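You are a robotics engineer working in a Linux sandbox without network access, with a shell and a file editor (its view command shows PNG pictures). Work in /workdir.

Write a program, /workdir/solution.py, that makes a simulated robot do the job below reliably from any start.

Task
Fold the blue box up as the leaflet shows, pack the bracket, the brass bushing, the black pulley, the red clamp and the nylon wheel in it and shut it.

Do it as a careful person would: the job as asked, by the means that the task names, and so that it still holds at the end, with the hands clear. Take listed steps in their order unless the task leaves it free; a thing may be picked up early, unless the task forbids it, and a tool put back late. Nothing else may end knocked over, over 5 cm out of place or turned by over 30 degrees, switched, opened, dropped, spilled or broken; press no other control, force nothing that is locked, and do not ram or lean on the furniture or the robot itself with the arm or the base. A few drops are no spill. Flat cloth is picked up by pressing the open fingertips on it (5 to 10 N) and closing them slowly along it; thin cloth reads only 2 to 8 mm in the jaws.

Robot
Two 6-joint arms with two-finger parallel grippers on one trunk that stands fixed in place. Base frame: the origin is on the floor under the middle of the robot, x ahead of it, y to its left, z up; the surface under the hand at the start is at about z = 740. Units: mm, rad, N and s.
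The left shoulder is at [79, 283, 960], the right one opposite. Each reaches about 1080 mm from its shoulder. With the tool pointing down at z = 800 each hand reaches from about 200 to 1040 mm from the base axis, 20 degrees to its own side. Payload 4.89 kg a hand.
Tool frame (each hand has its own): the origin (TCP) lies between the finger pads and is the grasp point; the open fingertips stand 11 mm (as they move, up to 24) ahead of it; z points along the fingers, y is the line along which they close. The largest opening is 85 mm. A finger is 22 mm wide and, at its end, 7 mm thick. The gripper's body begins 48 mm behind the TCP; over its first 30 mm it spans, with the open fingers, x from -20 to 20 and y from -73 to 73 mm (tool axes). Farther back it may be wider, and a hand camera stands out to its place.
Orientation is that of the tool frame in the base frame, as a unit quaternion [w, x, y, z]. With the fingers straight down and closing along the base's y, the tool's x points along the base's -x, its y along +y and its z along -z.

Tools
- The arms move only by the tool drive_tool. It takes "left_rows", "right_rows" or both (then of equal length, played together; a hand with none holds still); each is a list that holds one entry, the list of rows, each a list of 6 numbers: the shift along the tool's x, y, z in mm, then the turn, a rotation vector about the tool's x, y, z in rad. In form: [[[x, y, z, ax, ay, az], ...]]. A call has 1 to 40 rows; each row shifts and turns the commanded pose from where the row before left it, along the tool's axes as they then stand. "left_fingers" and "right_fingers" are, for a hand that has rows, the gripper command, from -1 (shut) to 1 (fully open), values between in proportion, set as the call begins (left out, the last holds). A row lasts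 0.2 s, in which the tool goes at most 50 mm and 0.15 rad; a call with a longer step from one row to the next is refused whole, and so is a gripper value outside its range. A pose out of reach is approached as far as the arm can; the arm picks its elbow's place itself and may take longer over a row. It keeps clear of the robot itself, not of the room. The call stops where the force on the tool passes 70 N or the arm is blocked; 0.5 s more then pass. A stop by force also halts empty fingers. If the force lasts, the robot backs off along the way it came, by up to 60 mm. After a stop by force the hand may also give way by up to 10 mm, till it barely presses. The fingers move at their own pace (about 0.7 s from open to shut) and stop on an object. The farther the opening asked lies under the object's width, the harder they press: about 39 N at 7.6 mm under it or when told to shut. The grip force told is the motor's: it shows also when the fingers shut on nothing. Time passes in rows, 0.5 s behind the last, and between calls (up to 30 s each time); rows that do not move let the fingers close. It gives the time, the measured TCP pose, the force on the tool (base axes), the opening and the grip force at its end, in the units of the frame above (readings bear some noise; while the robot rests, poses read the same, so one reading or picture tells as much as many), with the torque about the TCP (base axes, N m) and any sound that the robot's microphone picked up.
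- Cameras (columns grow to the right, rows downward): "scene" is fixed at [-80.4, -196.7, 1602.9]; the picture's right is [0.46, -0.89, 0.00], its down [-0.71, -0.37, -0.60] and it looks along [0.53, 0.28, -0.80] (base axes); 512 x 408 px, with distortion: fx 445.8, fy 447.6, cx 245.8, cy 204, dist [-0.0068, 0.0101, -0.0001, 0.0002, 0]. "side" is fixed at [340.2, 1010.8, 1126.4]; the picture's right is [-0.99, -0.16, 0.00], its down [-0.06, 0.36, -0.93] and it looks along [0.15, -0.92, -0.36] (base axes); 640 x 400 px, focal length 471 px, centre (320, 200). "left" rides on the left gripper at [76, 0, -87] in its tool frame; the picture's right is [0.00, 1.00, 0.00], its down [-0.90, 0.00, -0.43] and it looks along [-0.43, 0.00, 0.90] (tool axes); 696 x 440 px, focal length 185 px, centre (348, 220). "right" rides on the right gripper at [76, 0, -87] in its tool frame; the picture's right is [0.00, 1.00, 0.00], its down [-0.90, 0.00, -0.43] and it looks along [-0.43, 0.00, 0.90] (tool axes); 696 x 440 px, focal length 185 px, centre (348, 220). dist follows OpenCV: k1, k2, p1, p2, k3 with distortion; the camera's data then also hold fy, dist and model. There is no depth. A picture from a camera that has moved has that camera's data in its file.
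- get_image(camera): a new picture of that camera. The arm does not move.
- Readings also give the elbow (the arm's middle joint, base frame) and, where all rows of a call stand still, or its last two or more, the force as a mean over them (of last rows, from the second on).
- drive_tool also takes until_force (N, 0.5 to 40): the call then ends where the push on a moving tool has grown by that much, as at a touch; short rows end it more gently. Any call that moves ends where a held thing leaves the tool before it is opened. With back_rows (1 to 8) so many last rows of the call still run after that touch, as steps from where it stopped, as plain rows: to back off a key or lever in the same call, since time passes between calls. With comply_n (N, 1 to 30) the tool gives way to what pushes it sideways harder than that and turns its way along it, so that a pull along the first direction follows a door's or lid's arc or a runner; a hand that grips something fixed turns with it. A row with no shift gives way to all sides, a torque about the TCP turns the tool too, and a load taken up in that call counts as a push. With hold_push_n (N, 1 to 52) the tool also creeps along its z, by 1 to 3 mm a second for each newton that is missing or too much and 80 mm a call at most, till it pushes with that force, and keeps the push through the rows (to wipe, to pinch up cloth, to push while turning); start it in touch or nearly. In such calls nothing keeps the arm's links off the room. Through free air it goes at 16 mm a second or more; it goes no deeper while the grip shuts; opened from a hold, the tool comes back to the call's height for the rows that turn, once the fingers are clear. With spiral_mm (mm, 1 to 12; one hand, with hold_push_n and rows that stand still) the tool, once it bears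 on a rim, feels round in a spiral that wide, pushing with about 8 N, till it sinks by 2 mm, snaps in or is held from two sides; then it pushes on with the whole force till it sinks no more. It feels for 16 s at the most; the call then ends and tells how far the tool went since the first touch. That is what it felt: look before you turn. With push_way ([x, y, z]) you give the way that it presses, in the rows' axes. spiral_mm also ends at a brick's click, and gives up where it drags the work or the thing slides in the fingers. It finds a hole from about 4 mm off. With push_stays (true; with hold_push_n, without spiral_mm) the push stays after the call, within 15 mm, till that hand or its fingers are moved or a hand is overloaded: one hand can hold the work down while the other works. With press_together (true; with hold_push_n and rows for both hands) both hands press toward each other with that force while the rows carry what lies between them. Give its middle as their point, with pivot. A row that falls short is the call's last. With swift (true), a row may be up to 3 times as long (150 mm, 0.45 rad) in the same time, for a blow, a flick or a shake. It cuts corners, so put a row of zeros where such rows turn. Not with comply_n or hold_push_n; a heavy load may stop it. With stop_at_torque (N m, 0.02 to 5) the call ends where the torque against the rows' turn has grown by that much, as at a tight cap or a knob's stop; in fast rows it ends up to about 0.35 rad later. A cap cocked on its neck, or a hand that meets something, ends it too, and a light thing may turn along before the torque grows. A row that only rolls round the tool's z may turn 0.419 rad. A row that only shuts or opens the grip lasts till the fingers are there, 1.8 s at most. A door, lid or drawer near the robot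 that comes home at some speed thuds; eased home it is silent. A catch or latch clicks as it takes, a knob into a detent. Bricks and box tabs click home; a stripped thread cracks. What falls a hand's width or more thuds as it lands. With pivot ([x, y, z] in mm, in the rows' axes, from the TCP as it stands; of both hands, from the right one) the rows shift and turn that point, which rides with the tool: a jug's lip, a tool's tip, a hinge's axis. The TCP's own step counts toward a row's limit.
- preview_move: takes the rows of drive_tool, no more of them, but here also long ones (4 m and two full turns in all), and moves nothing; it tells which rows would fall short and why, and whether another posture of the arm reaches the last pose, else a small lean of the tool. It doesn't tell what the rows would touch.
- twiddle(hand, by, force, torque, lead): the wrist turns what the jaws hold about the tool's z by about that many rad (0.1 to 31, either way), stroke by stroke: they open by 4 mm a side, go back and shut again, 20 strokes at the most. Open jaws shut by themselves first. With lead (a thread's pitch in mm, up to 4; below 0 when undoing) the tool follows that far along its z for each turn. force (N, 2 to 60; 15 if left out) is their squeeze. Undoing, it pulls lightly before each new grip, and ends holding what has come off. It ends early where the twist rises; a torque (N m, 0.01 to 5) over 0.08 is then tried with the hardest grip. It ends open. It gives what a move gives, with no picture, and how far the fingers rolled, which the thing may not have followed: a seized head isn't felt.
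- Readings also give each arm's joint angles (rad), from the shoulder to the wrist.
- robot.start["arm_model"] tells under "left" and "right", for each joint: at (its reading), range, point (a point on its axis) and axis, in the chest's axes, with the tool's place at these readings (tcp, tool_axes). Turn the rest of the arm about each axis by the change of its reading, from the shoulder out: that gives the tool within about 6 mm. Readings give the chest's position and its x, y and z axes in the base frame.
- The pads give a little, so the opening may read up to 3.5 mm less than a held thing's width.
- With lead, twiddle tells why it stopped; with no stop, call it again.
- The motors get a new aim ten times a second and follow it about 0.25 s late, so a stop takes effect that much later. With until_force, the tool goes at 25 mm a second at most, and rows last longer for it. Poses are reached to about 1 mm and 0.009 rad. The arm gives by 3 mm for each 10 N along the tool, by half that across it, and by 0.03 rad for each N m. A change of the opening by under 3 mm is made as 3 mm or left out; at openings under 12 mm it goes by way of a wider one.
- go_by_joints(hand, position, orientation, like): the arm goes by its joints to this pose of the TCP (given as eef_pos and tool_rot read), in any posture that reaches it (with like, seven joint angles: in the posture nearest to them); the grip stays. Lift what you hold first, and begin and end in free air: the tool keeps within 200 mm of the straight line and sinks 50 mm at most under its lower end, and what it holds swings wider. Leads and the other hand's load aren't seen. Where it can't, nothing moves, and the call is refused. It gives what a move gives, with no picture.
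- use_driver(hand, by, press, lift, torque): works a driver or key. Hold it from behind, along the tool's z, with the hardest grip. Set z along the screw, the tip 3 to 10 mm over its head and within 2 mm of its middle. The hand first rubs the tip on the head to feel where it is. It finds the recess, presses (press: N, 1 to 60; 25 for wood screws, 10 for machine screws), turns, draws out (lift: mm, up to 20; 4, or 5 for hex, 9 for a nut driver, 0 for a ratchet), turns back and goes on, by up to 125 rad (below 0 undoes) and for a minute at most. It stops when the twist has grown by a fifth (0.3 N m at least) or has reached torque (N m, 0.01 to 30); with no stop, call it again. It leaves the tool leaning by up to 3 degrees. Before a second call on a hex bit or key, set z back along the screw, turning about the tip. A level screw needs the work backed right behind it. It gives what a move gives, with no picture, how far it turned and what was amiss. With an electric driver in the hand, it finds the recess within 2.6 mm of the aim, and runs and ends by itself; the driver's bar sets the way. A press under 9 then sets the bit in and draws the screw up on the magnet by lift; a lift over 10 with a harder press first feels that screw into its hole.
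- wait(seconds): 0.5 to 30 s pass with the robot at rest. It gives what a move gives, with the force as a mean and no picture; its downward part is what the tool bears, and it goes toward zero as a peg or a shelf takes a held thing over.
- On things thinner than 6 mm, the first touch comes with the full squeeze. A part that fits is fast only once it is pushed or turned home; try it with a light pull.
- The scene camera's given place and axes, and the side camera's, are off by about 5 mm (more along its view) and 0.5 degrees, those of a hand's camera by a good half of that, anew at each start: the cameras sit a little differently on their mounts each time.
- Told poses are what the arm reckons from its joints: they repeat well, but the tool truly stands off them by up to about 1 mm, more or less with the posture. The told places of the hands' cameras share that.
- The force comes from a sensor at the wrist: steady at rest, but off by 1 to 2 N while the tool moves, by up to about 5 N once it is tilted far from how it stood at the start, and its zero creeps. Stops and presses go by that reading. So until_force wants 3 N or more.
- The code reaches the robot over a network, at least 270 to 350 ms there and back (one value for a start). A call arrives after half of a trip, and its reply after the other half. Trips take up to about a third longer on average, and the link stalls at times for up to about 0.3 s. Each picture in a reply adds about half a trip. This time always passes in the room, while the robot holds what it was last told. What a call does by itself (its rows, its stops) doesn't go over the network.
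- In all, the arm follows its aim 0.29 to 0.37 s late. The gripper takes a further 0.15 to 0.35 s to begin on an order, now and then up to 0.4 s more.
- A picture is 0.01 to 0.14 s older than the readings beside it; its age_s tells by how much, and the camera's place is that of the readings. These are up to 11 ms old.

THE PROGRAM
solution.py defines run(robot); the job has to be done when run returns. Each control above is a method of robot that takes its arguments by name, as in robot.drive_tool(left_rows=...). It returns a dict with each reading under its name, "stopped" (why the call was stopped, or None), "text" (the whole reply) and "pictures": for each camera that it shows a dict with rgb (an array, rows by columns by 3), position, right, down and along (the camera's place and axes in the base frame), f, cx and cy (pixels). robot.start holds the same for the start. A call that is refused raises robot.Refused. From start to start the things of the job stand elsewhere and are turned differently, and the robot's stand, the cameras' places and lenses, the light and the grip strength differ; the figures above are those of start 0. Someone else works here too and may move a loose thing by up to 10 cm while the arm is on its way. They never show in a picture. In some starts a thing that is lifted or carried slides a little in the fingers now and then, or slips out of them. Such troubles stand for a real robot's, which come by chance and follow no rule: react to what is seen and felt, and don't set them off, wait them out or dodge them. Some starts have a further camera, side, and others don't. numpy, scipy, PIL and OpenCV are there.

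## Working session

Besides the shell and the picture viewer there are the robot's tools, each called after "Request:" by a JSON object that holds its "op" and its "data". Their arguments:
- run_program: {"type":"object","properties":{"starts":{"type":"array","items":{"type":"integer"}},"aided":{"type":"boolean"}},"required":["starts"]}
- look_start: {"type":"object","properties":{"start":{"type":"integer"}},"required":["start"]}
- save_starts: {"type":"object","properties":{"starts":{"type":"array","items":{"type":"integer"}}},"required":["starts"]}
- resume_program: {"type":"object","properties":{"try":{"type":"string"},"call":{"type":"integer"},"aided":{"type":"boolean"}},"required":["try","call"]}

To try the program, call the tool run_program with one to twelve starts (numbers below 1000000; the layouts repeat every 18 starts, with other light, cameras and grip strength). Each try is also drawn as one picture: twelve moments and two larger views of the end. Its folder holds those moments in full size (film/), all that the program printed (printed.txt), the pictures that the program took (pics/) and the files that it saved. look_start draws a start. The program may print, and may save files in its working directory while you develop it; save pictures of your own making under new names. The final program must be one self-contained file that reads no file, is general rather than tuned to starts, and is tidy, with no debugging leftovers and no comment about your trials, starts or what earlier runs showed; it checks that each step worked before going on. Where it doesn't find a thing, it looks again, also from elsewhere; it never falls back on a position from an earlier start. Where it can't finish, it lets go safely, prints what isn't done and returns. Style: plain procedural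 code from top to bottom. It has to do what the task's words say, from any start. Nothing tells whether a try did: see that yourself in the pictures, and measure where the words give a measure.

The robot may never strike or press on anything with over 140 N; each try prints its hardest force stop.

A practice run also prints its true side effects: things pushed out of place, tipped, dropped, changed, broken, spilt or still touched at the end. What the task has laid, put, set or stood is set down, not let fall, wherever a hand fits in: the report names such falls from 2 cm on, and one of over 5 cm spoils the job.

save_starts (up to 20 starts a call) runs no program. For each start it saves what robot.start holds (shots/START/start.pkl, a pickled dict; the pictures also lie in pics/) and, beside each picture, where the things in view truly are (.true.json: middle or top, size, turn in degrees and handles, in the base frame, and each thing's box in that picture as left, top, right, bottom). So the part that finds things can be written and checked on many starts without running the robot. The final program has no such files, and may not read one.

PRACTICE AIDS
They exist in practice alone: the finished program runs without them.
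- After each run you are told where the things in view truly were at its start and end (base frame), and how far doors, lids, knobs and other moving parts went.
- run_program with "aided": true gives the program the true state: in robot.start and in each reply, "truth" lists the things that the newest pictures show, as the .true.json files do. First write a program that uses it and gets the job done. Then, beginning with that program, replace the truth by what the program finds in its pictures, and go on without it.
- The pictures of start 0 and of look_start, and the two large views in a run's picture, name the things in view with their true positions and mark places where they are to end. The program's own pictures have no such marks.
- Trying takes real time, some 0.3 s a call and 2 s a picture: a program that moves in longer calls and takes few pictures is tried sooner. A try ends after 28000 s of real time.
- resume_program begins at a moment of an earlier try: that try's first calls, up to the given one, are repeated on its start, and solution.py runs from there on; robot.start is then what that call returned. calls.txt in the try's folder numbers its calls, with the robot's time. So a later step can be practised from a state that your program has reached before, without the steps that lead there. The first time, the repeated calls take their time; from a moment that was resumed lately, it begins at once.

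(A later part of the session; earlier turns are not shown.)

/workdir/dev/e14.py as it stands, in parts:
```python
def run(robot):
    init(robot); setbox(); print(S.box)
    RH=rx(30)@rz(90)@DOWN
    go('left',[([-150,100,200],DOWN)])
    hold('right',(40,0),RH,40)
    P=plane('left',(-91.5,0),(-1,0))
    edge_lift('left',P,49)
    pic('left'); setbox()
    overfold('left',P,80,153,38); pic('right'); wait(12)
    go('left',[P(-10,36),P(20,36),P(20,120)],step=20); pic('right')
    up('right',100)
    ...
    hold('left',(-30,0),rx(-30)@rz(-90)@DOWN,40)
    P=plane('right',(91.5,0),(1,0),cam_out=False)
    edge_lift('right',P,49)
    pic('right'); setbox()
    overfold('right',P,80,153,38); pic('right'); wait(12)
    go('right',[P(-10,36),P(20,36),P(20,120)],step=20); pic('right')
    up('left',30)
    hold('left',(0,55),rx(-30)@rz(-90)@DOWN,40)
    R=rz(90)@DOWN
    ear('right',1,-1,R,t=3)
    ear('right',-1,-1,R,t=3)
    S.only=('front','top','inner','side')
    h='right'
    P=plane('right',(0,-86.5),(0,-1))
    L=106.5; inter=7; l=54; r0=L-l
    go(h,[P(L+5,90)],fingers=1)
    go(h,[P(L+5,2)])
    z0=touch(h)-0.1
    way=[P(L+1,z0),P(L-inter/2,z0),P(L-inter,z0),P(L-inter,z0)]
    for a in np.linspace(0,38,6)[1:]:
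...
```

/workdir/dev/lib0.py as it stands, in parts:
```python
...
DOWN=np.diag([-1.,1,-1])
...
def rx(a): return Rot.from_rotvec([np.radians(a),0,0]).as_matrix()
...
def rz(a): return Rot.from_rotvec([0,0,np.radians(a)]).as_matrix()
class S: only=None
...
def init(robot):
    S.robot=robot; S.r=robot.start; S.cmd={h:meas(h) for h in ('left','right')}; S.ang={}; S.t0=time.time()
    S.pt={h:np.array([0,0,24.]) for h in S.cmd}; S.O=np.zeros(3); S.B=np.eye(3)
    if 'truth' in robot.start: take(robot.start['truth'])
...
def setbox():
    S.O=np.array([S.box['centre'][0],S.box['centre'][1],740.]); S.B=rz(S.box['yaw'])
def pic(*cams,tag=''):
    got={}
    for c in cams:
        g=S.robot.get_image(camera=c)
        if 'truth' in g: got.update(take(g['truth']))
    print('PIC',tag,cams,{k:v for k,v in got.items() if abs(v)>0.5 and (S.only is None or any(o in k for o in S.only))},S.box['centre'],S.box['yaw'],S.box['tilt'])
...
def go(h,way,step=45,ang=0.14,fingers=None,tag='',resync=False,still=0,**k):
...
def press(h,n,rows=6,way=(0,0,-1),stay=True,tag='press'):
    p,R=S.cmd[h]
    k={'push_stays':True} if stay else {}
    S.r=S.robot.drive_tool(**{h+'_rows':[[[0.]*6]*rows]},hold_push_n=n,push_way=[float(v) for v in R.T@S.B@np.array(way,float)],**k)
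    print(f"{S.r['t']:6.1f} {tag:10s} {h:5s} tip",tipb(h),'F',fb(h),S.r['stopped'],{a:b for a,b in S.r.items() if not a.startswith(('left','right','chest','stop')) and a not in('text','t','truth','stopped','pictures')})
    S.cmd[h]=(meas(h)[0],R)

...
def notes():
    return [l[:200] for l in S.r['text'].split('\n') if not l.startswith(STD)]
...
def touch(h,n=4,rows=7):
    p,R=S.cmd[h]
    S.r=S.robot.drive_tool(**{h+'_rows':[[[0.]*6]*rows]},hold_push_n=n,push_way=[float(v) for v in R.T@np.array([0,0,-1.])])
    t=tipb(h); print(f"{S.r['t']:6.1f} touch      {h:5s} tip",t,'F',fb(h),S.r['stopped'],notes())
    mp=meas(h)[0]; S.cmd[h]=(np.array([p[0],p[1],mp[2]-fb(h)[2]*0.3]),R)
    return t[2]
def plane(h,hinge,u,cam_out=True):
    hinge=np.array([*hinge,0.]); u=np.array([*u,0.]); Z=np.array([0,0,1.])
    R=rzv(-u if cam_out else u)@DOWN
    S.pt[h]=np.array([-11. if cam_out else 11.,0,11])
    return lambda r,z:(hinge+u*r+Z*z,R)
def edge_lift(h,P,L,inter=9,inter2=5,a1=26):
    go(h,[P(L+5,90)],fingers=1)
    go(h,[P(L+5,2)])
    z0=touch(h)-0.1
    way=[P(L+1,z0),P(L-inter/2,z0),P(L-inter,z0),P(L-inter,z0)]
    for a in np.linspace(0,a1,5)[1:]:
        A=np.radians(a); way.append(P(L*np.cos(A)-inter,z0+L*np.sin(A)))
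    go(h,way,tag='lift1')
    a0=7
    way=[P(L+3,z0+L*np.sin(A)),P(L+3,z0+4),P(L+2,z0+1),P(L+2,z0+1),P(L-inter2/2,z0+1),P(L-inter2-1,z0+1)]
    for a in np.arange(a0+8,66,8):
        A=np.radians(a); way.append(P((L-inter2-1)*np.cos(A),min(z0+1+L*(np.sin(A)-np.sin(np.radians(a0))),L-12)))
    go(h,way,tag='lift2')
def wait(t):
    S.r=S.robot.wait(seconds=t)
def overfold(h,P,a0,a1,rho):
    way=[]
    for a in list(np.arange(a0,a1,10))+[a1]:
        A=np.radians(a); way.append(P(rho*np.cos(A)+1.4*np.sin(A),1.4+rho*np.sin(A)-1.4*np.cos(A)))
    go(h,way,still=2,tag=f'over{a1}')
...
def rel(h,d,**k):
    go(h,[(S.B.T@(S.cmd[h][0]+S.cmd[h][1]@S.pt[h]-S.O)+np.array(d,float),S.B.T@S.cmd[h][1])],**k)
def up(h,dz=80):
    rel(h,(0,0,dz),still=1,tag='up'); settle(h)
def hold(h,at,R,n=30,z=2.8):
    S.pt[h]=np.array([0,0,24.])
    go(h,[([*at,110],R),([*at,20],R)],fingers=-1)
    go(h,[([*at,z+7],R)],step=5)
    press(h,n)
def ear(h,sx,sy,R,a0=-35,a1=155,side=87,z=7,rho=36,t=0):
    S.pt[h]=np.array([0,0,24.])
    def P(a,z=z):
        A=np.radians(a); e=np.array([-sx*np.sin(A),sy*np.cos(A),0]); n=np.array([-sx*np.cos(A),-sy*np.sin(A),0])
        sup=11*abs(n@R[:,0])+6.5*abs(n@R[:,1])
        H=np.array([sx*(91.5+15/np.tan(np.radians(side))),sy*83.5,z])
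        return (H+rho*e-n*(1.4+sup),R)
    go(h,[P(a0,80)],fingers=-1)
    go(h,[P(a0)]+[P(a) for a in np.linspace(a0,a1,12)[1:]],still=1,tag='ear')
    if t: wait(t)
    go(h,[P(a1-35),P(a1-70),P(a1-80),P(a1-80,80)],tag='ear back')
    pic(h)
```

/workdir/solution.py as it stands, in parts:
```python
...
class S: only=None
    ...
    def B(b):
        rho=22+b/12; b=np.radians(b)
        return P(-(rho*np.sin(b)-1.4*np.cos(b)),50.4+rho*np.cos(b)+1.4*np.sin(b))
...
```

```bash
cd /workdir && cat $(ls -d runs/* | tail -1)/printed.txt | cut -c1-220 | grep -v "^ .*[0-9]            " | head -40
```

```text
{'name': 'blue box', 'centre': [433.0, 171.0, 741.0], 'size': [183.0, 173.0, 3.0], 'yaw': 1.0, 'tilt': 0, 'foot_top_z': [740.0, 743.0]}
  10.0 press      right tip [40.8  0.2  7.9] F [-9.9 -6.4 40.6] None {}
  16.5 touch      left  tip [-145.9    0.4   -0.1] F [-0.8 -0.5  2.5] None []
  19.0 lift1      left  tip [-132.7    1.5   18.9] err [-6.   1.5 -2.2] rot [-0.   0.8  0.1] F [-16.2   2.5   0.2] w 85.2  
  22.6 lift2      left  tip [-113.7    0.7   36.9] err [-2.6  0.7 -0.1] rot [-0.1  0.2  0.1] F [-7.7  1.2  3.7] w 85.2  
PIC  ('left',) {'left side': 59.7} [437.0, 171.0, 741.0] 1.0 0
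  26.2 over153    left  tip [-60.9   0.2  22.6] err [-2.6  0.3  2.7] rot [-0.   0.1  0.1] F [-8.9 -0.3 11.8] w 85.6  
PIC  ('right',) {'left side': 147.2, 'left back ear': -28.1, 'left front ear': -28.2} [437.0, 171.0, 741.0] 1.0 0
PIC  ('right',) {'left side': 88.7, 'left back ear': -18.3, 'left front ear': -18.3} [437.0, 172.0, 741.0] 1.0 0
  44.7 up         right tip [36.8 -0.2 88.1] err [  0.1  -0.1 -19.6] rot [-0.1  0.1  0.2] F [-1.3 -1.1 -1.6] w 0.0  
  54.9 press      left  tip [-30.   -0.4   7.8] F [-3.5 -1.2 37.8] None {}
  62.0 touch      right tip [145.1  -0.2  -0.3] F [-0.7 -1.   3.5] None []
  64.5 lift1      right tip [133.5  -0.6  23.7] err [ 6.8 -0.7  2.8] rot [-0.1 -1.   0.3] F [18.9  1.4  4.6] w 85.6  
  68.1 lift2      right tip [111.7   0.2  37. ] err [0.6 0.2 0.1] rot [-0.2 -0.3  0.2] F [5.  0.2 0.6] w 85.2  
PIC  ('right',) {'right side': 66.4, 'left side': 88.7, 'left back ear': -18.3, 'left front ear': -18.3} [437.0, 171.0, 741.0] 1.0 0
  71.8 over153    right tip [62.   0.1 26. ] err [3.8 0.  6. ] rot [-0.3  0.7 -0. ] F [10.2 -1.1 12.2] w 85.6  
PIC  ('right',) {'right side': 141.5, 'left side': 88.7, 'right back ear': -14.2, 'right front ear': -14.3, 'left back ear': -18.3, 'left front ear': -18.3} [437.0, 171.0, 741.0] 1.0 0
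PIC  ('right',) {'left side': 88.7, 'right side': 84.9, 'left back ear': -18.2, 'left front ear': -18.3, 'right back ear': -6.3, 'right front ear': -6.3} [437.0, 171.0, 741.0] 1.0 0
  89.8 up         left  tip [-30.6  -0.3  25. ] err [ -0.5  -0.2 -12.6] rot [-0.  -0.1 -0.2] F [ 2.1 -0.1 -1.4] w 0.0  
  95.5 press      left  tip [ 0.2 55.   7.6] F [-4.5 -2.7 38.2] None {}
 102.8 ear        right tip [ 68.7 -68.    9.4] err [  2.6 -11.5   2.4] rot [-0.3  1.4 -0.3] F [  6.  -35.9  10.4] w 0.0  
 109.5 ear back   right tip [  60.1 -105.8   78.9] err [-1.   0.2 -1.1] rot [ 0.  -0.2  0.1] F [-0.1  0.  -0.3] w 0.0  
PIC  ('right',) {'right front ear': 8.3, 'right side': 85.0, 'right back ear': -6.3, 'left side': 88.6, 'left back ear': -18.2, 'inner wall': 1.4} [413.0, 202.0, 741.0] -11.0 0
 115.7 ear        right tip [-66.7 -55.2   5.7] err [-0.4  0.7 -1.3] rot [ 0.  -0.2  0.1] F [-0.  -0.3  0.1] w 0.0  
 121.6 ear back   right tip [ -61.5 -105.6   78.8] err [-0.4  0.4 -1.2] rot [ 0.  -0.2  0.1] F [-0.2 -0.1  0.1] w 0.0  
PIC  ('right',) {'right side': 85.0, 'inner wall': 1.4, 'right back ear': -6.3, 'left side': 88.6, 'left front ear': -18.2, 'right front ear': 8.2} [414.0, 201.0, 741.0] -11.0 0
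 127.5 touch      right tip [  -0.2 -197.4   -0.3] F [0.8 0.3 5.1] None []
 130.2 lift1      right tip [  -0.6 -175.9   32.8] err [-0.7  0.1 -0. ] rot [-0.   0.2  0.1] F [ 0.2 -0.4 -0.5] w 85.2  
PIC  ('right',) {'inner wall': 1.4, 'right side': 85.0, 'right front ear': 8.2, 'left side': 88.6} [414.0, 201.0, 741.0] -11.0 0
PIC  ('right',) {'right side': 85.0, 'inner wall': 1.4, 'left side': 88.6, 'right front ear': 8.2} [414.0, 201.0, 741.0] -11.0 0
 135.7 lift2      right tip [  -0.1 -149.6   69.9] err [-0.1 -0.  -0.2] rot [-0.   0.2  0.1] F [-0.3  0.1 -0.2] w 85.2  
 138.1 to90       right tip [ -0.2 -86.2  72.5] err [-0.2  0.3  0.5] rot [-0.   0.2  0.1] F [-0.  -0.4 -0.3] w 85.2  
PIC  ('right',) {'right front ear': 8.2, 'right side': 85.0, 'inner wall': 1.4, 'left side': 88.6} [414.0, 201.0, 741.0] -11.0 0
 140.3 B30        right tip [  0.1 -75.   72.6] err [0.1 0.4 0.3] rot [-0.   0.2  0.1] F [ 0.2 -0.3  0.2] w 85.2  
PIC  ('right',) {'right front ear': 8.2, 'right side': 85.0, 'inner wall': 1.4, 'left side': 88.6} [415.0, 201.0, 741.0] -11.0 0
 142.6 B60        right tip [ -0.6 -63.8  65. ] err [-0.6  0.  -0.1] rot [-0.   0.2  0.1] F [-0.1 -0.3  0.5] w 85.2  
PIC  ('right',) {'right front ear': 8.2, 'right side': 85.0, 'inner wall': 1.4, 'left side': 88.6} [415.0, 201.0, 741.0] -11.0 0
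 144.8 B90        right tip [ -0.2 -56.8  52.2] err [-0.2  0.2  0.4] rot [-0.   0.2  0.1] F [ 0.1 -0.2 -0.1] w 85.2  
PIC  ('right',) {'right front ear': 8.2, 'right side': 84.9, 'inner wall': 1.4, 'left side': 88.6} [415.0, 201.0, 741.0] -11.0 0
 148.1 C          right tip [ -0.1 -32.9  35. ] err [-0.2  0.6  0. ] rot [-0.   0.2  0.1] F [-0.  -0.1  0.4] w 85.2  
```

```bash
cd /workdir && grep -n "95.5" runs/019_start1/calls.txt; python - <<'E'
s=open('dev/lib0.py').read()
s=s.replace("side=87,z=7,","side=87,z=15,")
s+='''
def repush(h,sx,R,y=-40):
    S.pt[h]=np.array([0,0,24.])
    sup=11*abs(R[0,0])+6.5*abs(R[0,1])
    P=lambda d,z:([sx*(92.9+sup+d),y,z],R)
    go(h,[P(22,80),P(22,30),P(6,30),P(-1.5,30),P(-1.5,30),P(8,30),P(10,80)],tag='repush')
'''
open('dev/lib0.py','w').write(s)
s=open('dev/e14.py').read()
i=s.index("    R=rz(90)@DOWN")
s="def run(robot):\n    init(robot); pic('right'); setbox(); print(S.box)\n"+s[i:]
s=s.replace("    ear('right',1,-1,R,t=3)\n","    ear('right',1,-1,R,t=3); repush('right',1,R)\n").replace("    ear('right',-1,-1,R,t=3)\n","    ear('right',-1,-1,R,t=3); repush('right',-1,R); pic('right')\n")
open('dev/e15.py','w').write(s)
E
cat dev/lib0.py dev/e15.py > solution.py
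```

```text
35:35 95.5 s drive_tool
```

Request:
{"op": "resume_program", "data": {"try": "019_start1", "call": 35, "aided": true}}

```text
start 1: the program ran to its end; ended at 163 s after 36 calls; force stops 0; side effects: parts box is still touched; picture: runs/020_start1/film.png
truly, at the start (base frame, mm): blue box middle [433.0, 171.0, 741.0], turned 1.0 degrees; bracket middle [318.0, -206.0, 749.0], turned 0.0 degrees; blue box inside top [433.0, 172.0, 743.0], turned 1.0 degrees; brass bushing middle [360.0, -72.0, 750.0], turned 18.0 degrees; black pulley middle [378.0, -138.0, 749.0], turned 129.0 degrees; red clamp middle [445.0, -87.0, 749.0], turned -112.0 degrees; nylon wheel middle [485.0, -194.0, 750.0], turned 177.0 degrees; box leaflet middle [723.0, 253.0, 873.0], turned -78.0 degrees; blue box right side middle [549.0, 173.0, 741.0], turned to 0.0 degrees (shut 90.0, open 0.0); blue box right front ear middle [551.0, 60.0, 741.0], turned to -0.0 degrees (shut 90.0, open 0.0); blue box front wall middle [435.0, 59.0, 741.0], turned to -0.0 degrees (shut 90.0, open 0.0); blue box right back ear middle [547.0, 283.0, 741.0], turned to 0.0 degrees (shut 90.0, open 0.0); blue box wall top middle [435.0, 32.0, 741.0], turned to -0.0 degrees (shut 90.0, open 0.0); blue box inner wall middle [436.0, 4.0, 741.0], turned to 0.0 degrees (shut 90.0, open 0.0); green work shirt middle [535.0, -544.0, 781.0], its own corners (two of the hem, then the upper outer ends) [[399.0, -500.0, 742.0], [535.0, -526.0, 741.0], [449.0, -620.0, 743.0], [465.0, -465.0, 741.0]], the middle of its top edge [674.0, -553.0, 749.0], 13% lying open; blue box back wall middle [431.0, 282.0, 741.0], turned to -0.0 degrees (shut 90.0, open 0.0)
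truly, at the end (base frame, mm): blue box middle [439.0, 173.0, 741.0], turned 1.0 degrees; bracket middle [318.0, -206.0, 749.0], turned 0.0 degrees; blue box inside top [439.0, 174.0, 743.0], turned 1.0 degrees; brass bushing middle [360.0, -72.0, 750.0], turned 18.0 degrees; black pulley middle [378.0, -138.0, 749.0], turned 129.0 degrees; red clamp middle [445.0, -87.0, 749.0], turned -112.0 degrees; nylon wheel middle [485.0, -194.0, 750.0], turned 177.0 degrees; blue box back wall middle [437.0, 284.0, 742.0], turned to 0.5 degrees (shut 90.0, open 0.0); blue box inner wall middle [441.0, 72.0, 806.0], turned to 23.7 degrees (shut 90.0, open 0.0); blue box wall top middle [441.0, 57.0, 784.0], turned to 50.3 degrees (shut 90.0, open 0.0); blue box right back ear middle [534.0, 285.0, 765.0], turned to -6.3 degrees (shut 90.0, open 0.0); blue box left back ear middle [337.0, 280.0, 766.0], turned to -18.2 degrees (shut 90.0, open 0.0); blue box left side middle [347.0, 171.0, 766.0], turned to 89.0 degrees (shut 90.0, open 0.0); blue box right side middle [533.0, 174.0, 766.0], turned to 85.2 degrees (shut 90.0, open 0.0); blue box front wall middle [441.0, 71.0, 761.0], turned to 51.9 degrees (shut 90.0, open 0.0); blue box left front ear middle [378.0, 88.0, 767.0], turned to 89.3 degrees (shut 90.0, open 0.0)
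truly, parts that move: blue box right side turns from 90 (shut) to 0 (open) degrees: 0 at the start, 0 to 142.7 on the way, 85.2 at the end; blue box right front ear turns from 90 (shut) to 0 (open) degrees: -0 at the start, -18.4 to 156 on the way, 90.7 at the end; blue box front wall turns from 90 (shut) to 0 (open) degrees: -0 at the start, -0.1 to 91.3 on the way, 51.9 at the end; blue box right back ear turns from 90 (shut) to 0 (open) degrees: 0 at the start, -18.3 to 0.1 on the way, -6.3 at the end; blue box wall top turns from 90 (shut) to 0 (open) degrees: -0 at the start, -0 to 96.3 on the way, 50.3 at the end; blue box inner wall turns from 90 (shut) to 0 (open) degrees: 0 at the start, 0 to 48 on the way, 23.7 at the end; blue box back wall turns from 90 (shut) to 0 (open) degrees: -0 at the start, -0 to 0.5 on the way, 0.5 at the end; blue box left back ear turns from 90 (shut) to 0 (open) degrees: 0 at the start, -37.6 to 0.1 on the way, -18.2 at the end
0, 'right side': 85.1, 'left front ear': 90.9} [439.0, 173.0, 741.0] 1.0 0
 139.9            right tip [   0.3 -195.5    0.5] err [ 0.3 -0.4  0. ] rot [-0.1  0.1  0. ] F [ 0.2 -0.4  0.4] w 85.2  
PIC  ('right',) {'inner wall': 3.0, 'wall top': 6.1, 'left side': 89.0, 'right side': 85.1, 'left front ear': 90.9} [439.0, 173.0, 741.0] 1.0 0
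 143.2 lift2      right tip [   0.5 -150.6   70.1] err [ 0.5 -1.   0. ] rot [-0.1  0.2  0. ] F [-1.1 -3.9  0.9] w 85.2  
 145.6 to90       right tip [  0.7 -87.4  72.2] err [ 0.7 -0.9  0.2] rot [-0.1  0.1  0. ] F [ 0.7 -2.4  1.7] w 85.2  
PIC  ('right',) {'inner wall': 7.6, 'wall top': 15.2, 'front wall': 82.7, 'left front ear': 90.9, 'right front ear': 90.7, 'left side': 89.0} [439.0, 173.0, 741.0] 1.0 0
 147.8 B30        right tip [  0.9 -76.5  72.6] err [ 0.9 -1.   0.3] rot [-0.1  0.2  0. ] F [-0.5 -4.3 -0.4] w 85.2  
PIC  ('right',) {'inner wall': 7.6, 'wall top': 16.8, 'front wall': 90.6, 'left front ear': 90.9, 'right front ear': 90.8, 'left side': 89.0} [439.0, 173.0, 741.0] 1.0 0
 150.1 B60        right tip [  1.1 -65.7  66.2] err [ 1.1 -1.8  1.1] rot [-0.   0.2  0. ] F [ 0.7 -6.6  3.2] w 85.2  
PIC  ('right',) {'inner wall': 13.6, 'wall top': 40.6, 'front wall': 91.3, 'left front ear': 109.2, 'right front ear': 102.6, 'left side': 88.6} [439.0, 173.0, 741.0] 1.0 0
 152.4 B90        right tip [  1.  -58.1  55.6] err [ 1.  -1.1  3.8] rot [0. 0. 0.] F [-0.3 -6.1  9.3] w 85.6  
PIC  ('right',) {'wall top': 68.2, 'inner wall': 15.9, 'front wall': 91.3, 'left front ear': 109.7, 'right front ear': 102.8, 'left side': 88.6} [439.0, 173.0, 741.0] 1.0 0
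 155.6 C          right tip [  1.1 -32.8  37.3] err [1.1 0.8 2.3] rot [-0.   0.2  0. ] F [0.3 0.8 4.4] w 86.0  
PIC  ('right',) {'inner wall': 48.0, 'wall top': 75.3, 'front wall': 90.6, 'left front ear': 92.5, 'right front ear': 93.9, 'left side': 88.7, 'right side': 87.7} [439.0, 173.0, 741.0] 1.0 0
 157.9 C          right tip [  0.1 -34.8  23.5] err [0.1 0.7 1.5] rot [0. 0. 0.] F [0.5 1.7 3.7] w 85.6  
PIC  ('right',) {'inner wall': 47.0, 'wall top': 96.3, 'front wall': 89.0, 'left front ear': 89.6, 'right front ear': 90.7, 'left side': 89.9, 'right side': 90.1} [439.0, 173.0, 741.0] 1.0 0
 162.0 off        right tip [   0.6 -127.3  130.2] err [ 0.6 -0.8  0.2] rot [-0.1  0.1  0. ] F [ 0.1  0.2 -0.8] w 85.2  
PIC  ('right',) {'inner wall': 23.7, 'wall top': 50.3, 'left side': 89.0, 'right side': 85.2, 'front wall': 51.9, 'left front ear': 89.3} [439.0, 173.0, 741.0] 1.0 0
```

```bash
cd /workdir && cat $(ls -d runs/* | tail -1)/printed.txt | cut -c1-220 | grep -v "^ .*[0-9]            " | head -22
```

```text
PIC  ('right',) {'right back ear': -6.3, 'right side': 84.9, 'left back ear': -18.2, 'left side': 88.7, 'right front ear': -6.3} [437.0, 171.0, 741.0] 1.0 0
{'name': 'blue box', 'centre': [437.0, 171.0, 741.0], 'size': [183.0, 173.0, 3.0], 'yaw': 1.0, 'tilt': 0, 'foot_top_z': [740.0, 743.0]}
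 104.0 ear        right tip [ 66.4 -56.4  14.4] err [ 0.2 -0.4 -0.6] rot [-0.2 -0.   0.2] F [-0.8 -0.3  0.7] w 0.0  
 109.8 ear back   right tip [  61.  -106.1   79.4] err [-0.1 -0.1 -0.6] rot [ 0.  -0.2  0.2] F [-0.1  0.2  0.1] w 0.0  
PIC  ('right',) {'right front ear': 90.8, 'right back ear': -6.3, 'left back ear': -18.2, 'left side': 88.7, 'right side': 78.3} [437.0, 172.0, 741.0] 1.0 0
 113.3 repush     right tip [109.5 -40.3  79.1] err [ 0.1 -0.3 -0.9] rot [0.  0.  0.2] F [-0.4 -0.4 -0.5] w 0.0  
 119.2 ear        right tip [-66.1 -56.2  14.3] err [ 0.2 -0.2 -0.7] rot [0.  0.  0.2] F [ 0.6 -0.2  0.3] w 0.0  
 125.0 ear back   right tip [ -60.6 -106.3   79.2] err [ 0.5 -0.3 -0.8] rot [ 0.  -0.2  0.2] F [ 0.2 -0.1 -0.3] w 0.0  
PIC  ('right',) {'left front ear': 90.9, 'right back ear': -6.3, 'left back ear': -18.2, 'right side': 85.1, 'left side': 81.8} [439.0, 172.0, 741.0] 1.0 0
 128.5 repush     right tip [-108.7  -40.2   79.3] err [ 0.7 -0.2 -0.7] rot [0.  0.  0.2] F [ 0.2 -0.  -0.5] w 0.0  
PIC  ('right',) {'left side': 89.0, 'left front ear': 90.9, 'right back ear': -6.3, 'left back ear': -18.2, 'right side': 85.1, 'right front ear': 90.7} [439.0, 172.0, 741.0] 1.0 0
 134.8 touch      right tip [   0.4 -197.8   -0.4] F [1.2 0.4 2.9] None []
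 137.6 lift1      right tip [   0.3 -180.4   32.9] err [ 0.3 -4.3  0.3] rot [-0.   0.5  0. ] F [ -0.2 -11.4   3.9] w 85.2  
PIC  ('right',) {'inner wall': 16.6, 'wall top': 21.4, 'left side': 89.0, 'right side': 85.1, 'left front ear': 90.9} [439.0, 173.0, 741.0] 1.0 0
PIC  ('right',) {'inner wall': 3.0, 'wall top': 6.1, 'left side': 89.0, 'right side': 85.1, 'left front ear': 90.9} [439.0, 173.0, 741.0] 1.0 0
 143.2 lift2      right tip [   0.5 -150.6   70.1] err [ 0.5 -1.   0. ] rot [-0.1  0.2  0. ] F [-1.1 -3.9  0.9] w 85.2  
 145.6 to90       right tip [  0.7 -87.4  72.2] err [ 0.7 -0.9  0.2] rot [-0.1  0.1  0. ] F [ 0.7 -2.4  1.7] w 85.2  
PIC  ('right',) {'inner wall': 7.6, 'wall top': 15.2, 'front wall': 82.7, 'left front ear': 90.9, 'right front ear': 90.7, 'left side': 89.0} [439.0, 173.0, 741.0] 1.0 0
 147.8 B30        right tip [  0.9 -76.5  72.6] err [ 0.9 -1.   0.3] rot [-0.1  0.2  0. ] F [-0.5 -4.3 -0.4] w 85.2  
PIC  ('right',) {'inner wall': 7.6, 'wall top': 16.8, 'front wall': 90.6, 'left front ear': 90.9, 'right front ear': 90.8, 'left side': 89.0} [439.0, 173.0, 741.0] 1.0 0
 150.1 B60        right tip [  1.1 -65.7  66.2] err [ 1.1 -1.8  1.1] rot [-0.   0.2  0. ] F [ 0.7 -6.6  3.2] w 85.2  
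PIC  ('right',) {'inner wall': 13.6, 'wall top': 40.6, 'front wall': 91.3, 'left front ear': 109.2, 'right front ear': 102.6, 'left side': 88.6} [439.0, 173.0, 741.0] 1.0 0
```

```bash
cd /workdir && grep -n "157.9" runs/020_start1/calls.txt; python - <<'E'
s=open('dev/lib0.py').read()
s=s.replace('''def plane(h,hinge,u,cam_out=True):''','''def tipw(w): return 24-53.8*(0.996-np.cos(np.arcsin(w/114.3-0.087)))
def plane(h,hinge,u,cam_out=True,w=85):''').replace("S.pt[h]=np.array([-11. if cam_out else 11.,0,11])","S.pt[h]=np.array([-11. if cam_out else 11.,0,tipw(w)]); S.w=w")
s=s.replace("    go(h,[P(L+5,90)],fingers=1)\n    go(h,[P(L+5,2)])\n    z0=touch(h)-0.1\n    way=[P(L+1,z0),P(L-inter/2,z0),P(L-inter,z0),P(L-inter,z0)]\n    for a in np.linspace(0,a1,5)","    go(h,[P(L+5,90)],fingers=2*S.w/85-1)\n    go(h,[P(L+5,2)])\n    z0=touch(h)-0.1\n    way=[P(L+1,z0),P(L-inter/2,z0),P(L-inter,z0),P(L-inter,z0)]\n    for a in np.linspace(0,a1,5)")
open('dev/lib0.py','w').write(s)
E
cat > dev/e16.py <<'E'
def run(robot):
    init(robot); pic('right'); setbox(); print(S.box)
    S.only=('front','top','inner','side')
    h='right'
    P=plane('right',(0,-86.5),(0,-1))
    S.cmd[h]=(S.cmd[h][0]+S.B@np.array([0,-0.7,-1.5]),S.cmd[h][1])
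    for r in (20,13,9,6,3):
        go(h,[P(-22-r,20)],step=3,still=1,tag=f'latch{r}')
        pic(h)
    go(h,[P(-45,20),P(-45,100)],step=15)
    pic(h)
    if S.ang['front wall']<80: return
    S.only=('back','lid','side')
    up('left',110)
    go('left',[([0,200,150],rx(-15)@rz(-90)@DOWN)])
    RH=rx(30)@rz(90)@DOWN
    hold('right',(0,-10),RH,30)
    pic('left'); setbox()
    R=rz(-90)@DOWN
    ear('left',1,1,R,t=2,side=90); ear('left',-1,1,R,t=2,side=90,a0=-45)
    go('left',[([-150,280,120],R)])
    up('right',130)
    hold('right',(20,230),RH,40)
    for sx,nm in((-1,'left lid wing'),(1,'right lid wing')):
        if sx>0:
            up('right',30); hold('right',(-25,230),RH,40)
        P=plane('left',(sx*87.5,233),(sx,0),cam_out=sx<0,w=60)
        edge_lift('left',P,41.5)
        pic('left'); setbox()
        overfold('left',P,80,153,31); pic('left')
        go('left',[P(-10,30),P(20,30),P(20,120)],step=20); pic('left')
    P=plane('left',(0,299),(0,1))
    edge_lift('left',P,44)
    pic('left'); setbox()
    overfold('left',P,80,165,33); pic('left'); wait(5)
    go('left',[P(-10,32),P(20,32),P(20,120)],step=20); pic('left')
E
cat dev/lib0.py dev/e16.py > solution.py
```

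```text
68:68 157.9 s drive_tool
```

Request:
{"op": "resume_program", "data": {"try": "020_start1", "call": 68, "aided": true}}

```text
start 1: the program ran to its end; ended at 172 s after 13 calls; force stops 0; side effects: parts box is still touched; picture: runs/021_start1/film.png
truly, at the start (base frame, mm): blue box middle [433.0, 171.0, 741.0], turned 1.0 degrees; bracket middle [318.0, -206.0, 749.0], turned 0.0 degrees; blue box inside top [433.0, 172.0, 743.0], turned 1.0 degrees; brass bushing middle [360.0, -72.0, 750.0], turned 18.0 degrees; black pulley middle [378.0, -138.0, 749.0], turned 129.0 degrees; red clamp middle [445.0, -87.0, 749.0], turned -112.0 degrees; nylon wheel middle [485.0, -194.0, 750.0], turned 177.0 degrees; box leaflet middle [723.0, 253.0, 873.0], turned -78.0 degrees; blue box right side middle [549.0, 173.0, 741.0], turned to 0.0 degrees (shut 90.0, open 0.0); blue box right front ear middle [551.0, 60.0, 741.0], turned to -0.0 degrees (shut 90.0, open 0.0); blue box front wall middle [435.0, 59.0, 741.0], turned to -0.0 degrees (shut 90.0, open 0.0); blue box right back ear middle [547.0, 283.0, 741.0], turned to 0.0 degrees (shut 90.0, open 0.0); blue box wall top middle [435.0, 32.0, 741.0], turned to -0.0 degrees (shut 90.0, open 0.0); blue box inner wall middle [436.0, 4.0, 741.0], turned to 0.0 degrees (shut 90.0, open 0.0); green work shirt middle [535.0, -544.0, 781.0], its own corners (two of the hem, then the upper outer ends) [[399.0, -500.0, 742.0], [535.0, -526.0, 741.0], [449.0, -620.0, 743.0], [465.0, -465.0, 741.0]], the middle of its top edge [674.0, -553.0, 749.0], 13% lying open; blue box back wall middle [431.0, 282.0, 741.0], turned to -0.0 degrees (shut 90.0, open 0.0)
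truly, at the end (base frame, mm): blue box middle [439.0, 168.0, 741.0], turned 1.0 degrees; bracket middle [318.0, -206.0, 749.0], turned 0.0 degrees; blue box inside top [439.0, 170.0, 743.0], turned 1.0 degrees; brass bushing middle [360.0, -72.0, 750.0], turned 18.0 degrees; black pulley middle [378.0, -138.0, 749.0], turned 129.0 degrees; red clamp middle [445.0, -87.0, 749.0], turned -112.0 degrees; nylon wheel middle [485.0, -194.0, 750.0], turned 177.0 degrees; blue box back wall middle [437.0, 280.0, 742.0], turned to 0.7 degrees (shut 90.0, open 0.0); blue box inner wall middle [441.0, 74.0, 800.0], turned to 38.3 degrees (shut 90.0, open 0.0); blue box wall top middle [442.0, 53.0, 784.0], turned to 55.7 degrees (shut 90.0, open 0.0); blue box front wall middle [441.0, 67.0, 761.0], turned to 52.0 degrees (shut 90.0, open 0.0); blue box right back ear middle [534.0, 281.0, 765.0], turned to -6.3 degrees (shut 90.0, open 0.0); blue box left back ear middle [337.0, 276.0, 766.0], turned to -18.2 degrees (shut 90.0, open 0.0); blue box right front ear middle [505.0, 85.0, 768.0], turned to 87.9 degrees (shut 90.0, open 0.0); blue box left front ear middle [378.0, 84.0, 767.0], turned to 89.3 degrees (shut 90.0, open 0.0); blue box left side middle [348.0, 167.0, 766.0], turned to 89.0 degrees (shut 90.0, open 0.0)
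truly, parts that move: blue box right side turns from 90 (shut) to 0 (open) degrees: 0 at the start, 0 to 90.1 on the way, 90 at the end; blue box right front ear turns from 90 (shut) to 0 (open) degrees: -0 at the start, -6.3 to 156 on the way, 87.9 at the end; blue box front wall turns from 90 (shut) to 0 (open) degrees: -0 at the start, -0.1 to 91.3 on the way, 52 at the end; blue box right back ear turns from 90 (shut) to 0 (open) degrees: 0 at the start, -6.3 to 0 on the way, -6.3 at the end; blue box wall top turns from 90 (shut) to 0 (open) degrees: -0 at the start, -0 to 97.1 on the way, 55.7 at the end; blue box inner wall turns from 90 (shut) to 0 (open) degrees: 0 at the start, 0 to 68.6 on the way, 38.3 at the end; blue box back wall turns from 90 (shut) to 0 (open) degrees: -0 at the start, -0 to 0.8 on the way, 0.7 at the end; blue box left back ear turns from 90 (shut) to 0 (open) degrees: -18.2 at the start, -18.2 to -18.2 on the way, -18.2 at the end
PIC  ('right',) {'inner wall': 47.0, 'wall top': 96.3, 'front wall': 89.0, 'left front ear': 89.6, 'right front ear': 90.7, 'left side': 89.9, 'right back ear': -6.3, 'right side': 90.1} [439.0, 173.0, 741.0] 1.0 0
{'name': 'blue box', 'centre': [439.0, 173.0, 741.0], 'size': [183.0, 173.0, 3.0], 'yaw': 1.0, 'tilt': 0, 'foot_top_z': [740.0, 743.0]}
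 160.2 latch20    right tip [ -1.  -42.5  20.6] err [-0.9  1.9  0.5] rot [-0.1 -0.2 -0.1] F [-2.   5.3  0.3] w 85.2  
PIC  ('right',) {'inner wall': 57.0, 'front wall': 88.6, 'wall top': 97.1, 'left front ear': 89.5, 'right front ear': 89.5, 'left side': 90.0, 'right side': 90.0} [439.0, 173.0, 741.0] 1.0 0
 162.4 latch13    right tip [ -0.2 -46.3  20.2] err [-0.2  5.1  0.1] rot [ 0.  -0.6  0. ] F [ 0.5 16.3 -2.1] w 85.2  
PIC  ('right',) {'inner wall': 62.8, 'front wall': 88.7, 'wall top': 96.5, 'left front ear': 89.5, 'right front ear': 89.5, 'left side': 90.0, 'right side': 90.0} [439.0, 172.0, 741.0] 1.0 0
 164.4 latch9     right tip [ -0.3 -48.8  21.6] err [-0.2  6.5  1.4] rot [ 0.  -1.  -0.1] F [-0.2 21.3 -1.6] w 85.2  
PIC  ('right',) {'inner wall': 63.9, 'front wall': 88.7, 'wall top': 95.7, 'left front ear': 89.5, 'right front ear': 89.5, 'left side': 90.0, 'right side': 90.0} [439.0, 170.0, 741.0] 1.0 0
 166.3 latch6     right tip [ -0.1 -50.1  21.6] err [-0.1  8.2  1.4] rot [ 0.  -1.  -0.1] F [-0.3 25.  -1.4] w 85.2  
PIC  ('right',) {'inner wall': 65.5, 'front wall': 88.7, 'wall top': 94.5, 'left front ear': 89.5, 'right front ear': 89.5, 'left side': 89.9} [439.0, 169.0, 741.0] 1.0 0
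 168.3 latch3     right tip [ -0.1 -52.3  22.4] err [-0.1  9.   2.2] rot [ 0.1 -1.1 -0.1] F [-0.1 27.7  1.1] w 85.2  
PIC  ('right',) {'inner wall': 68.6, 'front wall': 88.7, 'wall top': 92.4, 'left front ear': 89.5, 'right front ear': 89.5, 'left side': 89.9} [439.0, 168.0, 741.0] 1.0 0
 171.4            right tip [  0.1 -41.4 100. ] err [0.1 0.1 0. ] rot [-0.1  0.1  0. ] F [ 0.3 -0.1 -0.6] w 85.2  
PIC  ('right',) {'inner wall': 38.3, 'wall top': 55.7, 'front wall': 52.0, 'right front ear': 87.9, 'left front ear': 89.3, 'left side': 89.0} [439.0, 168.0, 741.0] 1.0 0
```

```bash
cd /workdir && cat $(ls -d runs/* | tail -1)/printed.txt | cut -c1-220 | head -24
```

```text
PIC  ('right',) {'inner wall': 47.0, 'wall top': 96.3, 'front wall': 89.0, 'left front ear': 89.6, 'right front ear': 90.7, 'left side': 89.9, 'right back ear': -6.3, 'right side': 90.1} [439.0, 173.0, 741.0] 1.0 0
{'name': 'blue box', 'centre': [439.0, 173.0, 741.0], 'size': [183.0, 173.0, 3.0], 'yaw': 1.0, 'tilt': 0, 'foot_top_z': [740.0, 743.0]}
 160.2 latch20    right tip [ -1.  -42.5  20.6] err [-0.9  1.9  0.5] rot [-0.1 -0.2 -0.1] F [-2.   5.3  0.3] w 85.2  
PIC  ('right',) {'inner wall': 57.0, 'front wall': 88.6, 'wall top': 97.1, 'left front ear': 89.5, 'right front ear': 89.5, 'left side': 90.0, 'right side': 90.0} [439.0, 173.0, 741.0] 1.0 0
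 162.4 latch13    right tip [ -0.2 -46.3  20.2] err [-0.2  5.1  0.1] rot [ 0.  -0.6  0. ] F [ 0.5 16.3 -2.1] w 85.2  
PIC  ('right',) {'inner wall': 62.8, 'front wall': 88.7, 'wall top': 96.5, 'left front ear': 89.5, 'right front ear': 89.5, 'left side': 90.0, 'right side': 90.0} [439.0, 172.0, 741.0] 1.0 0
 164.4 latch9     right tip [ -0.3 -48.8  21.6] err [-0.2  6.5  1.4] rot [ 0.  -1.  -0.1] F [-0.2 21.3 -1.6] w 85.2  
PIC  ('right',) {'inner wall': 63.9, 'front wall': 88.7, 'wall top': 95.7, 'left front ear': 89.5, 'right front ear': 89.5, 'left side': 90.0, 'right side': 90.0} [439.0, 170.0, 741.0] 1.0 0
 166.3 latch6     right tip [ -0.1 -50.1  21.6] err [-0.1  8.2  1.4] rot [ 0.  -1.  -0.1] F [-0.3 25.  -1.4] w 85.2  
PIC  ('right',) {'inner wall': 65.5, 'front wall': 88.7, 'wall top': 94.5, 'left front ear': 89.5, 'right front ear': 89.5, 'left side': 89.9} [439.0, 169.0, 741.0] 1.0 0
 168.3 latch3     right tip [ -0.1 -52.3  22.4] err [-0.1  9.   2.2] rot [ 0.1 -1.1 -0.1] F [-0.1 27.7  1.1] w 85.2  
PIC  ('right',) {'inner wall': 68.6, 'front wall': 88.7, 'wall top': 92.4, 'left front ear': 89.5, 'right front ear': 89.5, 'left side': 89.9} [439.0, 168.0, 741.0] 1.0 0
 171.4            right tip [  0.1 -41.4 100. ] err [0.1 0.1 0. ] rot [-0.1  0.1  0. ] F [ 0.3 -0.1 -0.6] w 85.2  
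PIC  ('right',) {'inner wall': 38.3, 'wall top': 55.7, 'front wall': 52.0, 'right front ear': 87.9, 'left front ear': 89.3, 'left side': 89.0} [439.0, 168.0, 741.0] 1.0 0
```

```bash
cd /workdir && python - <<'E'
s=open('dev/e16.py').read()
i=s.index("    for r in (20,13"); j=s.index("    pic(h)\n    if S.ang['front wall']")
s=s[:i]+'''    press('left',50,rows=3)
    S.pt[h]=np.array([11.,0,11]); R=rx(-15)@rz(90)@DOWN
    go(h,[([0,-48,14],R),([0,-58,9],R)],step=3,still=1,tag='low')
    pic(h)
    for n in (15,22,30):
        press(h,n,rows=8,way=(0,-1,0),stay=False); print(notes())
        pic(h)
    rel(h,(0,22,3),step=10); up(h,90)
'''+s[j:]
open('dev/e16.py','w').write(s)
E
cat dev/lib0.py dev/e16.py > solution.py
```

```text
(no output)
```

Request:
{"op": "resume_program", "data": {"try": "020_start1", "call": 68, "aided": true}}

```text
start 1: the program crashed; ended at 227 s after 36 calls; force stops 0; side effects: parts box lid is still touched; picture: runs/022_start1/film.png
truly, at the start (base frame, mm): blue box middle [433.0, 171.0, 741.0], turned 1.0 degrees; bracket middle [318.0, -206.0, 749.0], turned 0.0 degrees; blue box inside top [433.0, 172.0, 743.0], turned 1.0 degrees; brass bushing middle [360.0, -72.0, 750.0], turned 18.0 degrees; black pulley middle [378.0, -138.0, 749.0], turned 129.0 degrees; red clamp middle [445.0, -87.0, 749.0], turned -112.0 degrees; nylon wheel middle [485.0, -194.0, 750.0], turned 177.0 degrees; box leaflet middle [723.0, 253.0, 873.0], turned -78.0 degrees; blue box right side middle [549.0, 173.0, 741.0], turned to 0.0 degrees (shut 90.0, open 0.0); blue box right front ear middle [551.0, 60.0, 741.0], turned to -0.0 degrees (shut 90.0, open 0.0); blue box front wall middle [435.0, 59.0, 741.0],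 turned to -0.0 degrees (shut 90.0, open 0.0); blue box right back ear middle [547.0, 283.0, 741.0], turned to 0.0 degrees (shut 90.0, open 0.0); blue box wall top middle [435.0, 32.0, 741.0], turned to -0.0 degrees (shut 90.0, open 0.0); blue box inner wall middle [436.0, 4.0, 741.0], turned to 0.0 degrees (shut 90.0, open 0.0); green work shirt middle [535.0, -544.0, 781.0], its own corners (two of the hem, then the upper outer ends) [[399.0, -500.0, 742.0], [535.0, -526.0, 741.0], [449.0, -620.0, 743.0], [465.0, -465.0, 741.0]], the middle of its top edge [674.0, -553.0, 749.0], 13% lying open; blue box back wall middle [431.0, 282.0, 741.0], turned to -0.0 degrees (shut 90.0, open 0.0)
truly, at the end (base frame, mm): blue box middle [441.0, 172.0, 742.0], turned 1.0 degrees; bracket middle [318.0, -206.0, 749.0], turned 0.0 degrees; blue box inside top [440.0, 173.0, 743.0], turned 1.0 degrees; brass bushing middle [360.0, -72.0, 750.0], turned 18.0 degrees; black pulley middle [378.0, -138.0, 749.0], turned 129.0 degrees; red clamp middle [445.0, -87.0, 749.0], turned -112.0 degrees; nylon wheel middle [485.0, -194.0, 750.0], turned 177.0 degrees; blue box lid middle [437.0, 389.0, 741.0], turned to 0.1 degrees (shut 90.0, open 0.0); blue box right lid wing middle [543.0, 394.0, 741.0], turned to 0.3 degrees (shut 90.0, open 0.0); blue box lid flap middle [435.0, 490.0, 741.0], turned to 0.2 degrees (shut 90.0, open 0.0); blue box left lid wing middle [331.0, 390.0, 741.0], turned to 0.1 degrees (shut 90.0, open 0.0); blue box back wall middle [439.0, 283.0, 741.0], turned to -0.1 degrees (shut 90.0, open 0.0); blue box right back ear middle [504.0, 255.0, 767.0], turned to 91.5 degrees (shut 90.0, open 0.0); blue box left back ear middle [375.0, 252.0, 766.0],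 turned to 93.8 degrees (shut 90.0, open 0.0); blue box right side middle [533.0, 173.0, 766.0], turned to 88.7 degrees (shut 90.0, open 0.0); black thumb nut middle [470.0, 628.0, 754.0], turned -90.0 degrees
truly, parts that move: blue box right side turns from 90 (shut) to 0 (open) degrees: 0 at the start, 0 to 90.2 on the way, 88.7 at the end; blue box right front ear turns from 90 (shut) to 0 (open) degrees: -0 at the start, -0 to -0 on the way, -0 at the end; blue box front wall turns from 90 (shut) to 0 (open) degrees: -0 at the start, -0 to 89.9 on the way, 89.5 at the end; blue box right back ear turns from 90 (shut) to 0 (open) degrees: 0 at the start, -6.3 to 162.1 on the way, 91.5 at the end; blue box wall top turns from 90 (shut) to 0 (open) degrees: -0 at the start, -0 to 97 on the way, 80.4 at the end; blue box inner wall turns from 90 (shut) to 0 (open) degrees: 0 at the start, 0 to 107.7 on the way, 98.7 at the end; blue box back wall turns from 90 (shut) to 0 (open) degrees: -0 at the start, -0.1 to 0.5 on the way, -0.1 at the end; blue box left side turns from 90 (shut) to 0 (open) degrees: 89.9 at the start, 89.8 to 91.2 on the way, 90.3 at the end
 171.0, 741.0] 1.0 0
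 189.2            left  tip [122.6 104.7  80.2] err [-0.2 -0.8  0.2] rot [0.2 0.  0.1] F [-0.1  0.6 -0.2] w 0.0  
 193.0 ear        left  tip [65.2 55.1 15.1] err [-0.2 -0.8  0.1] rot [0.2 0.  0.1] F [-0.3  0.6  0.3] w 0.0  
 198.0 ear back   left  tip [ 59.5 105.7  79.7] err [-0.7 -0.4 -0.3] rot [0.2 0.  0. ] F [ 0.3  0.5 -0.6] w 0.0  
PIC  ('left',) {'right back ear': 91.5, 'left side': 89.8, 'right side': 88.7} [440.0, 172.0, 741.0] 1.0 0
 201.3            left  tip [-126.4   98.7   79.8] err [ 0.4 -0.5 -0.2] rot [0.2 0.  0. ] F [ 0.1  0.2 -0.5] w 0.0  
 205.9 ear        left  tip [-64.8  55.3  14.4] err [ 0.7 -0.6 -0.6] rot [0.2 0.  0. ] F [1.3 1.  0.2] w 0.0  
 210.7 ear back   left  tip [-60.4 105.2  79.3] err [-0.1 -0.8 -0.7] rot [ 0.  -0.2  0. ] F [ 0.1  0.7 -0.2] w 0.0  
PIC  ('left',) {'left back ear': 93.9, 'left side': 90.3, 'right side': 88.7, 'right back ear': 91.5} [440.0, 172.0, 741.0] 1.0 0
 213.1            left  tip [-149.8  278.7  119. ] err [ 0.1 -1.2 -1. ] rot [-0.1 -0.2  0. ] F [ 0.   0.1 -0.2] w 0.0  
 214.9 up         right tip [ -0.4  -7.4 124.2] err [  0.2  -0.3 -13.4] rot [-0.1 -0.1  0. ] F [-0.9 -1.5 -1.8] w 0.0  
 217.4            right tip [ 19.1 230.4  19.9] err [-0.8  0.4 -0.1] rot [-0.2 -0.1 -0.1] F [-1.3 -0.7 -1. ] w 0.0  
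 219.9            right tip [ 19.  229.6  10.2] err [-0.9 -0.4  0.4] rot [-0.1 -0.1  0. ] F [-1.5 -1.3 -1.1] w 0.0  
 222.1 press      right tip [ 18.9 229.6   7.7] F [ -9.3 -10.1  38.8] None {}
 225.5            left  tip [-134.4  231.5   89.7] err [-0.4 -1.6 -0.3] rot [-0.3  0.1  0.1] F [ 0.3  0.8 -0.1] w 60.4  
 226.7            left  tip [-133.9  231.7   84.9] err [ 0.1 -1.3 82.9] rot [-0.3 -0.   0.2] F [0.7 0.2 0. ] w 60.4  ["left hand out of reach, approached as far as the arm can: row 1 (row 1: the arm would meet the robot's body; short by 39.0 mm and 0.0 rad)"]
Traceback (most recent call last):
  File "solution.py", line 183, in run
    edge_lift('left',P,41.5)
    ~~~~~~~~~^^^^^^^^^^^^^^^
  File "solution.py", line 103, in edge_lift
    go(h,[P(L+5,2)])
    ~~^^^^^^^^^^^^^^
  File "solution.py", line 75, in go
    if 'out of reach' in S.r['text']: raise RuntimeError('reach')
                                      ^^^^^^^^^^^^^^^^^^^^^^^^^^^
RuntimeError: reach
```

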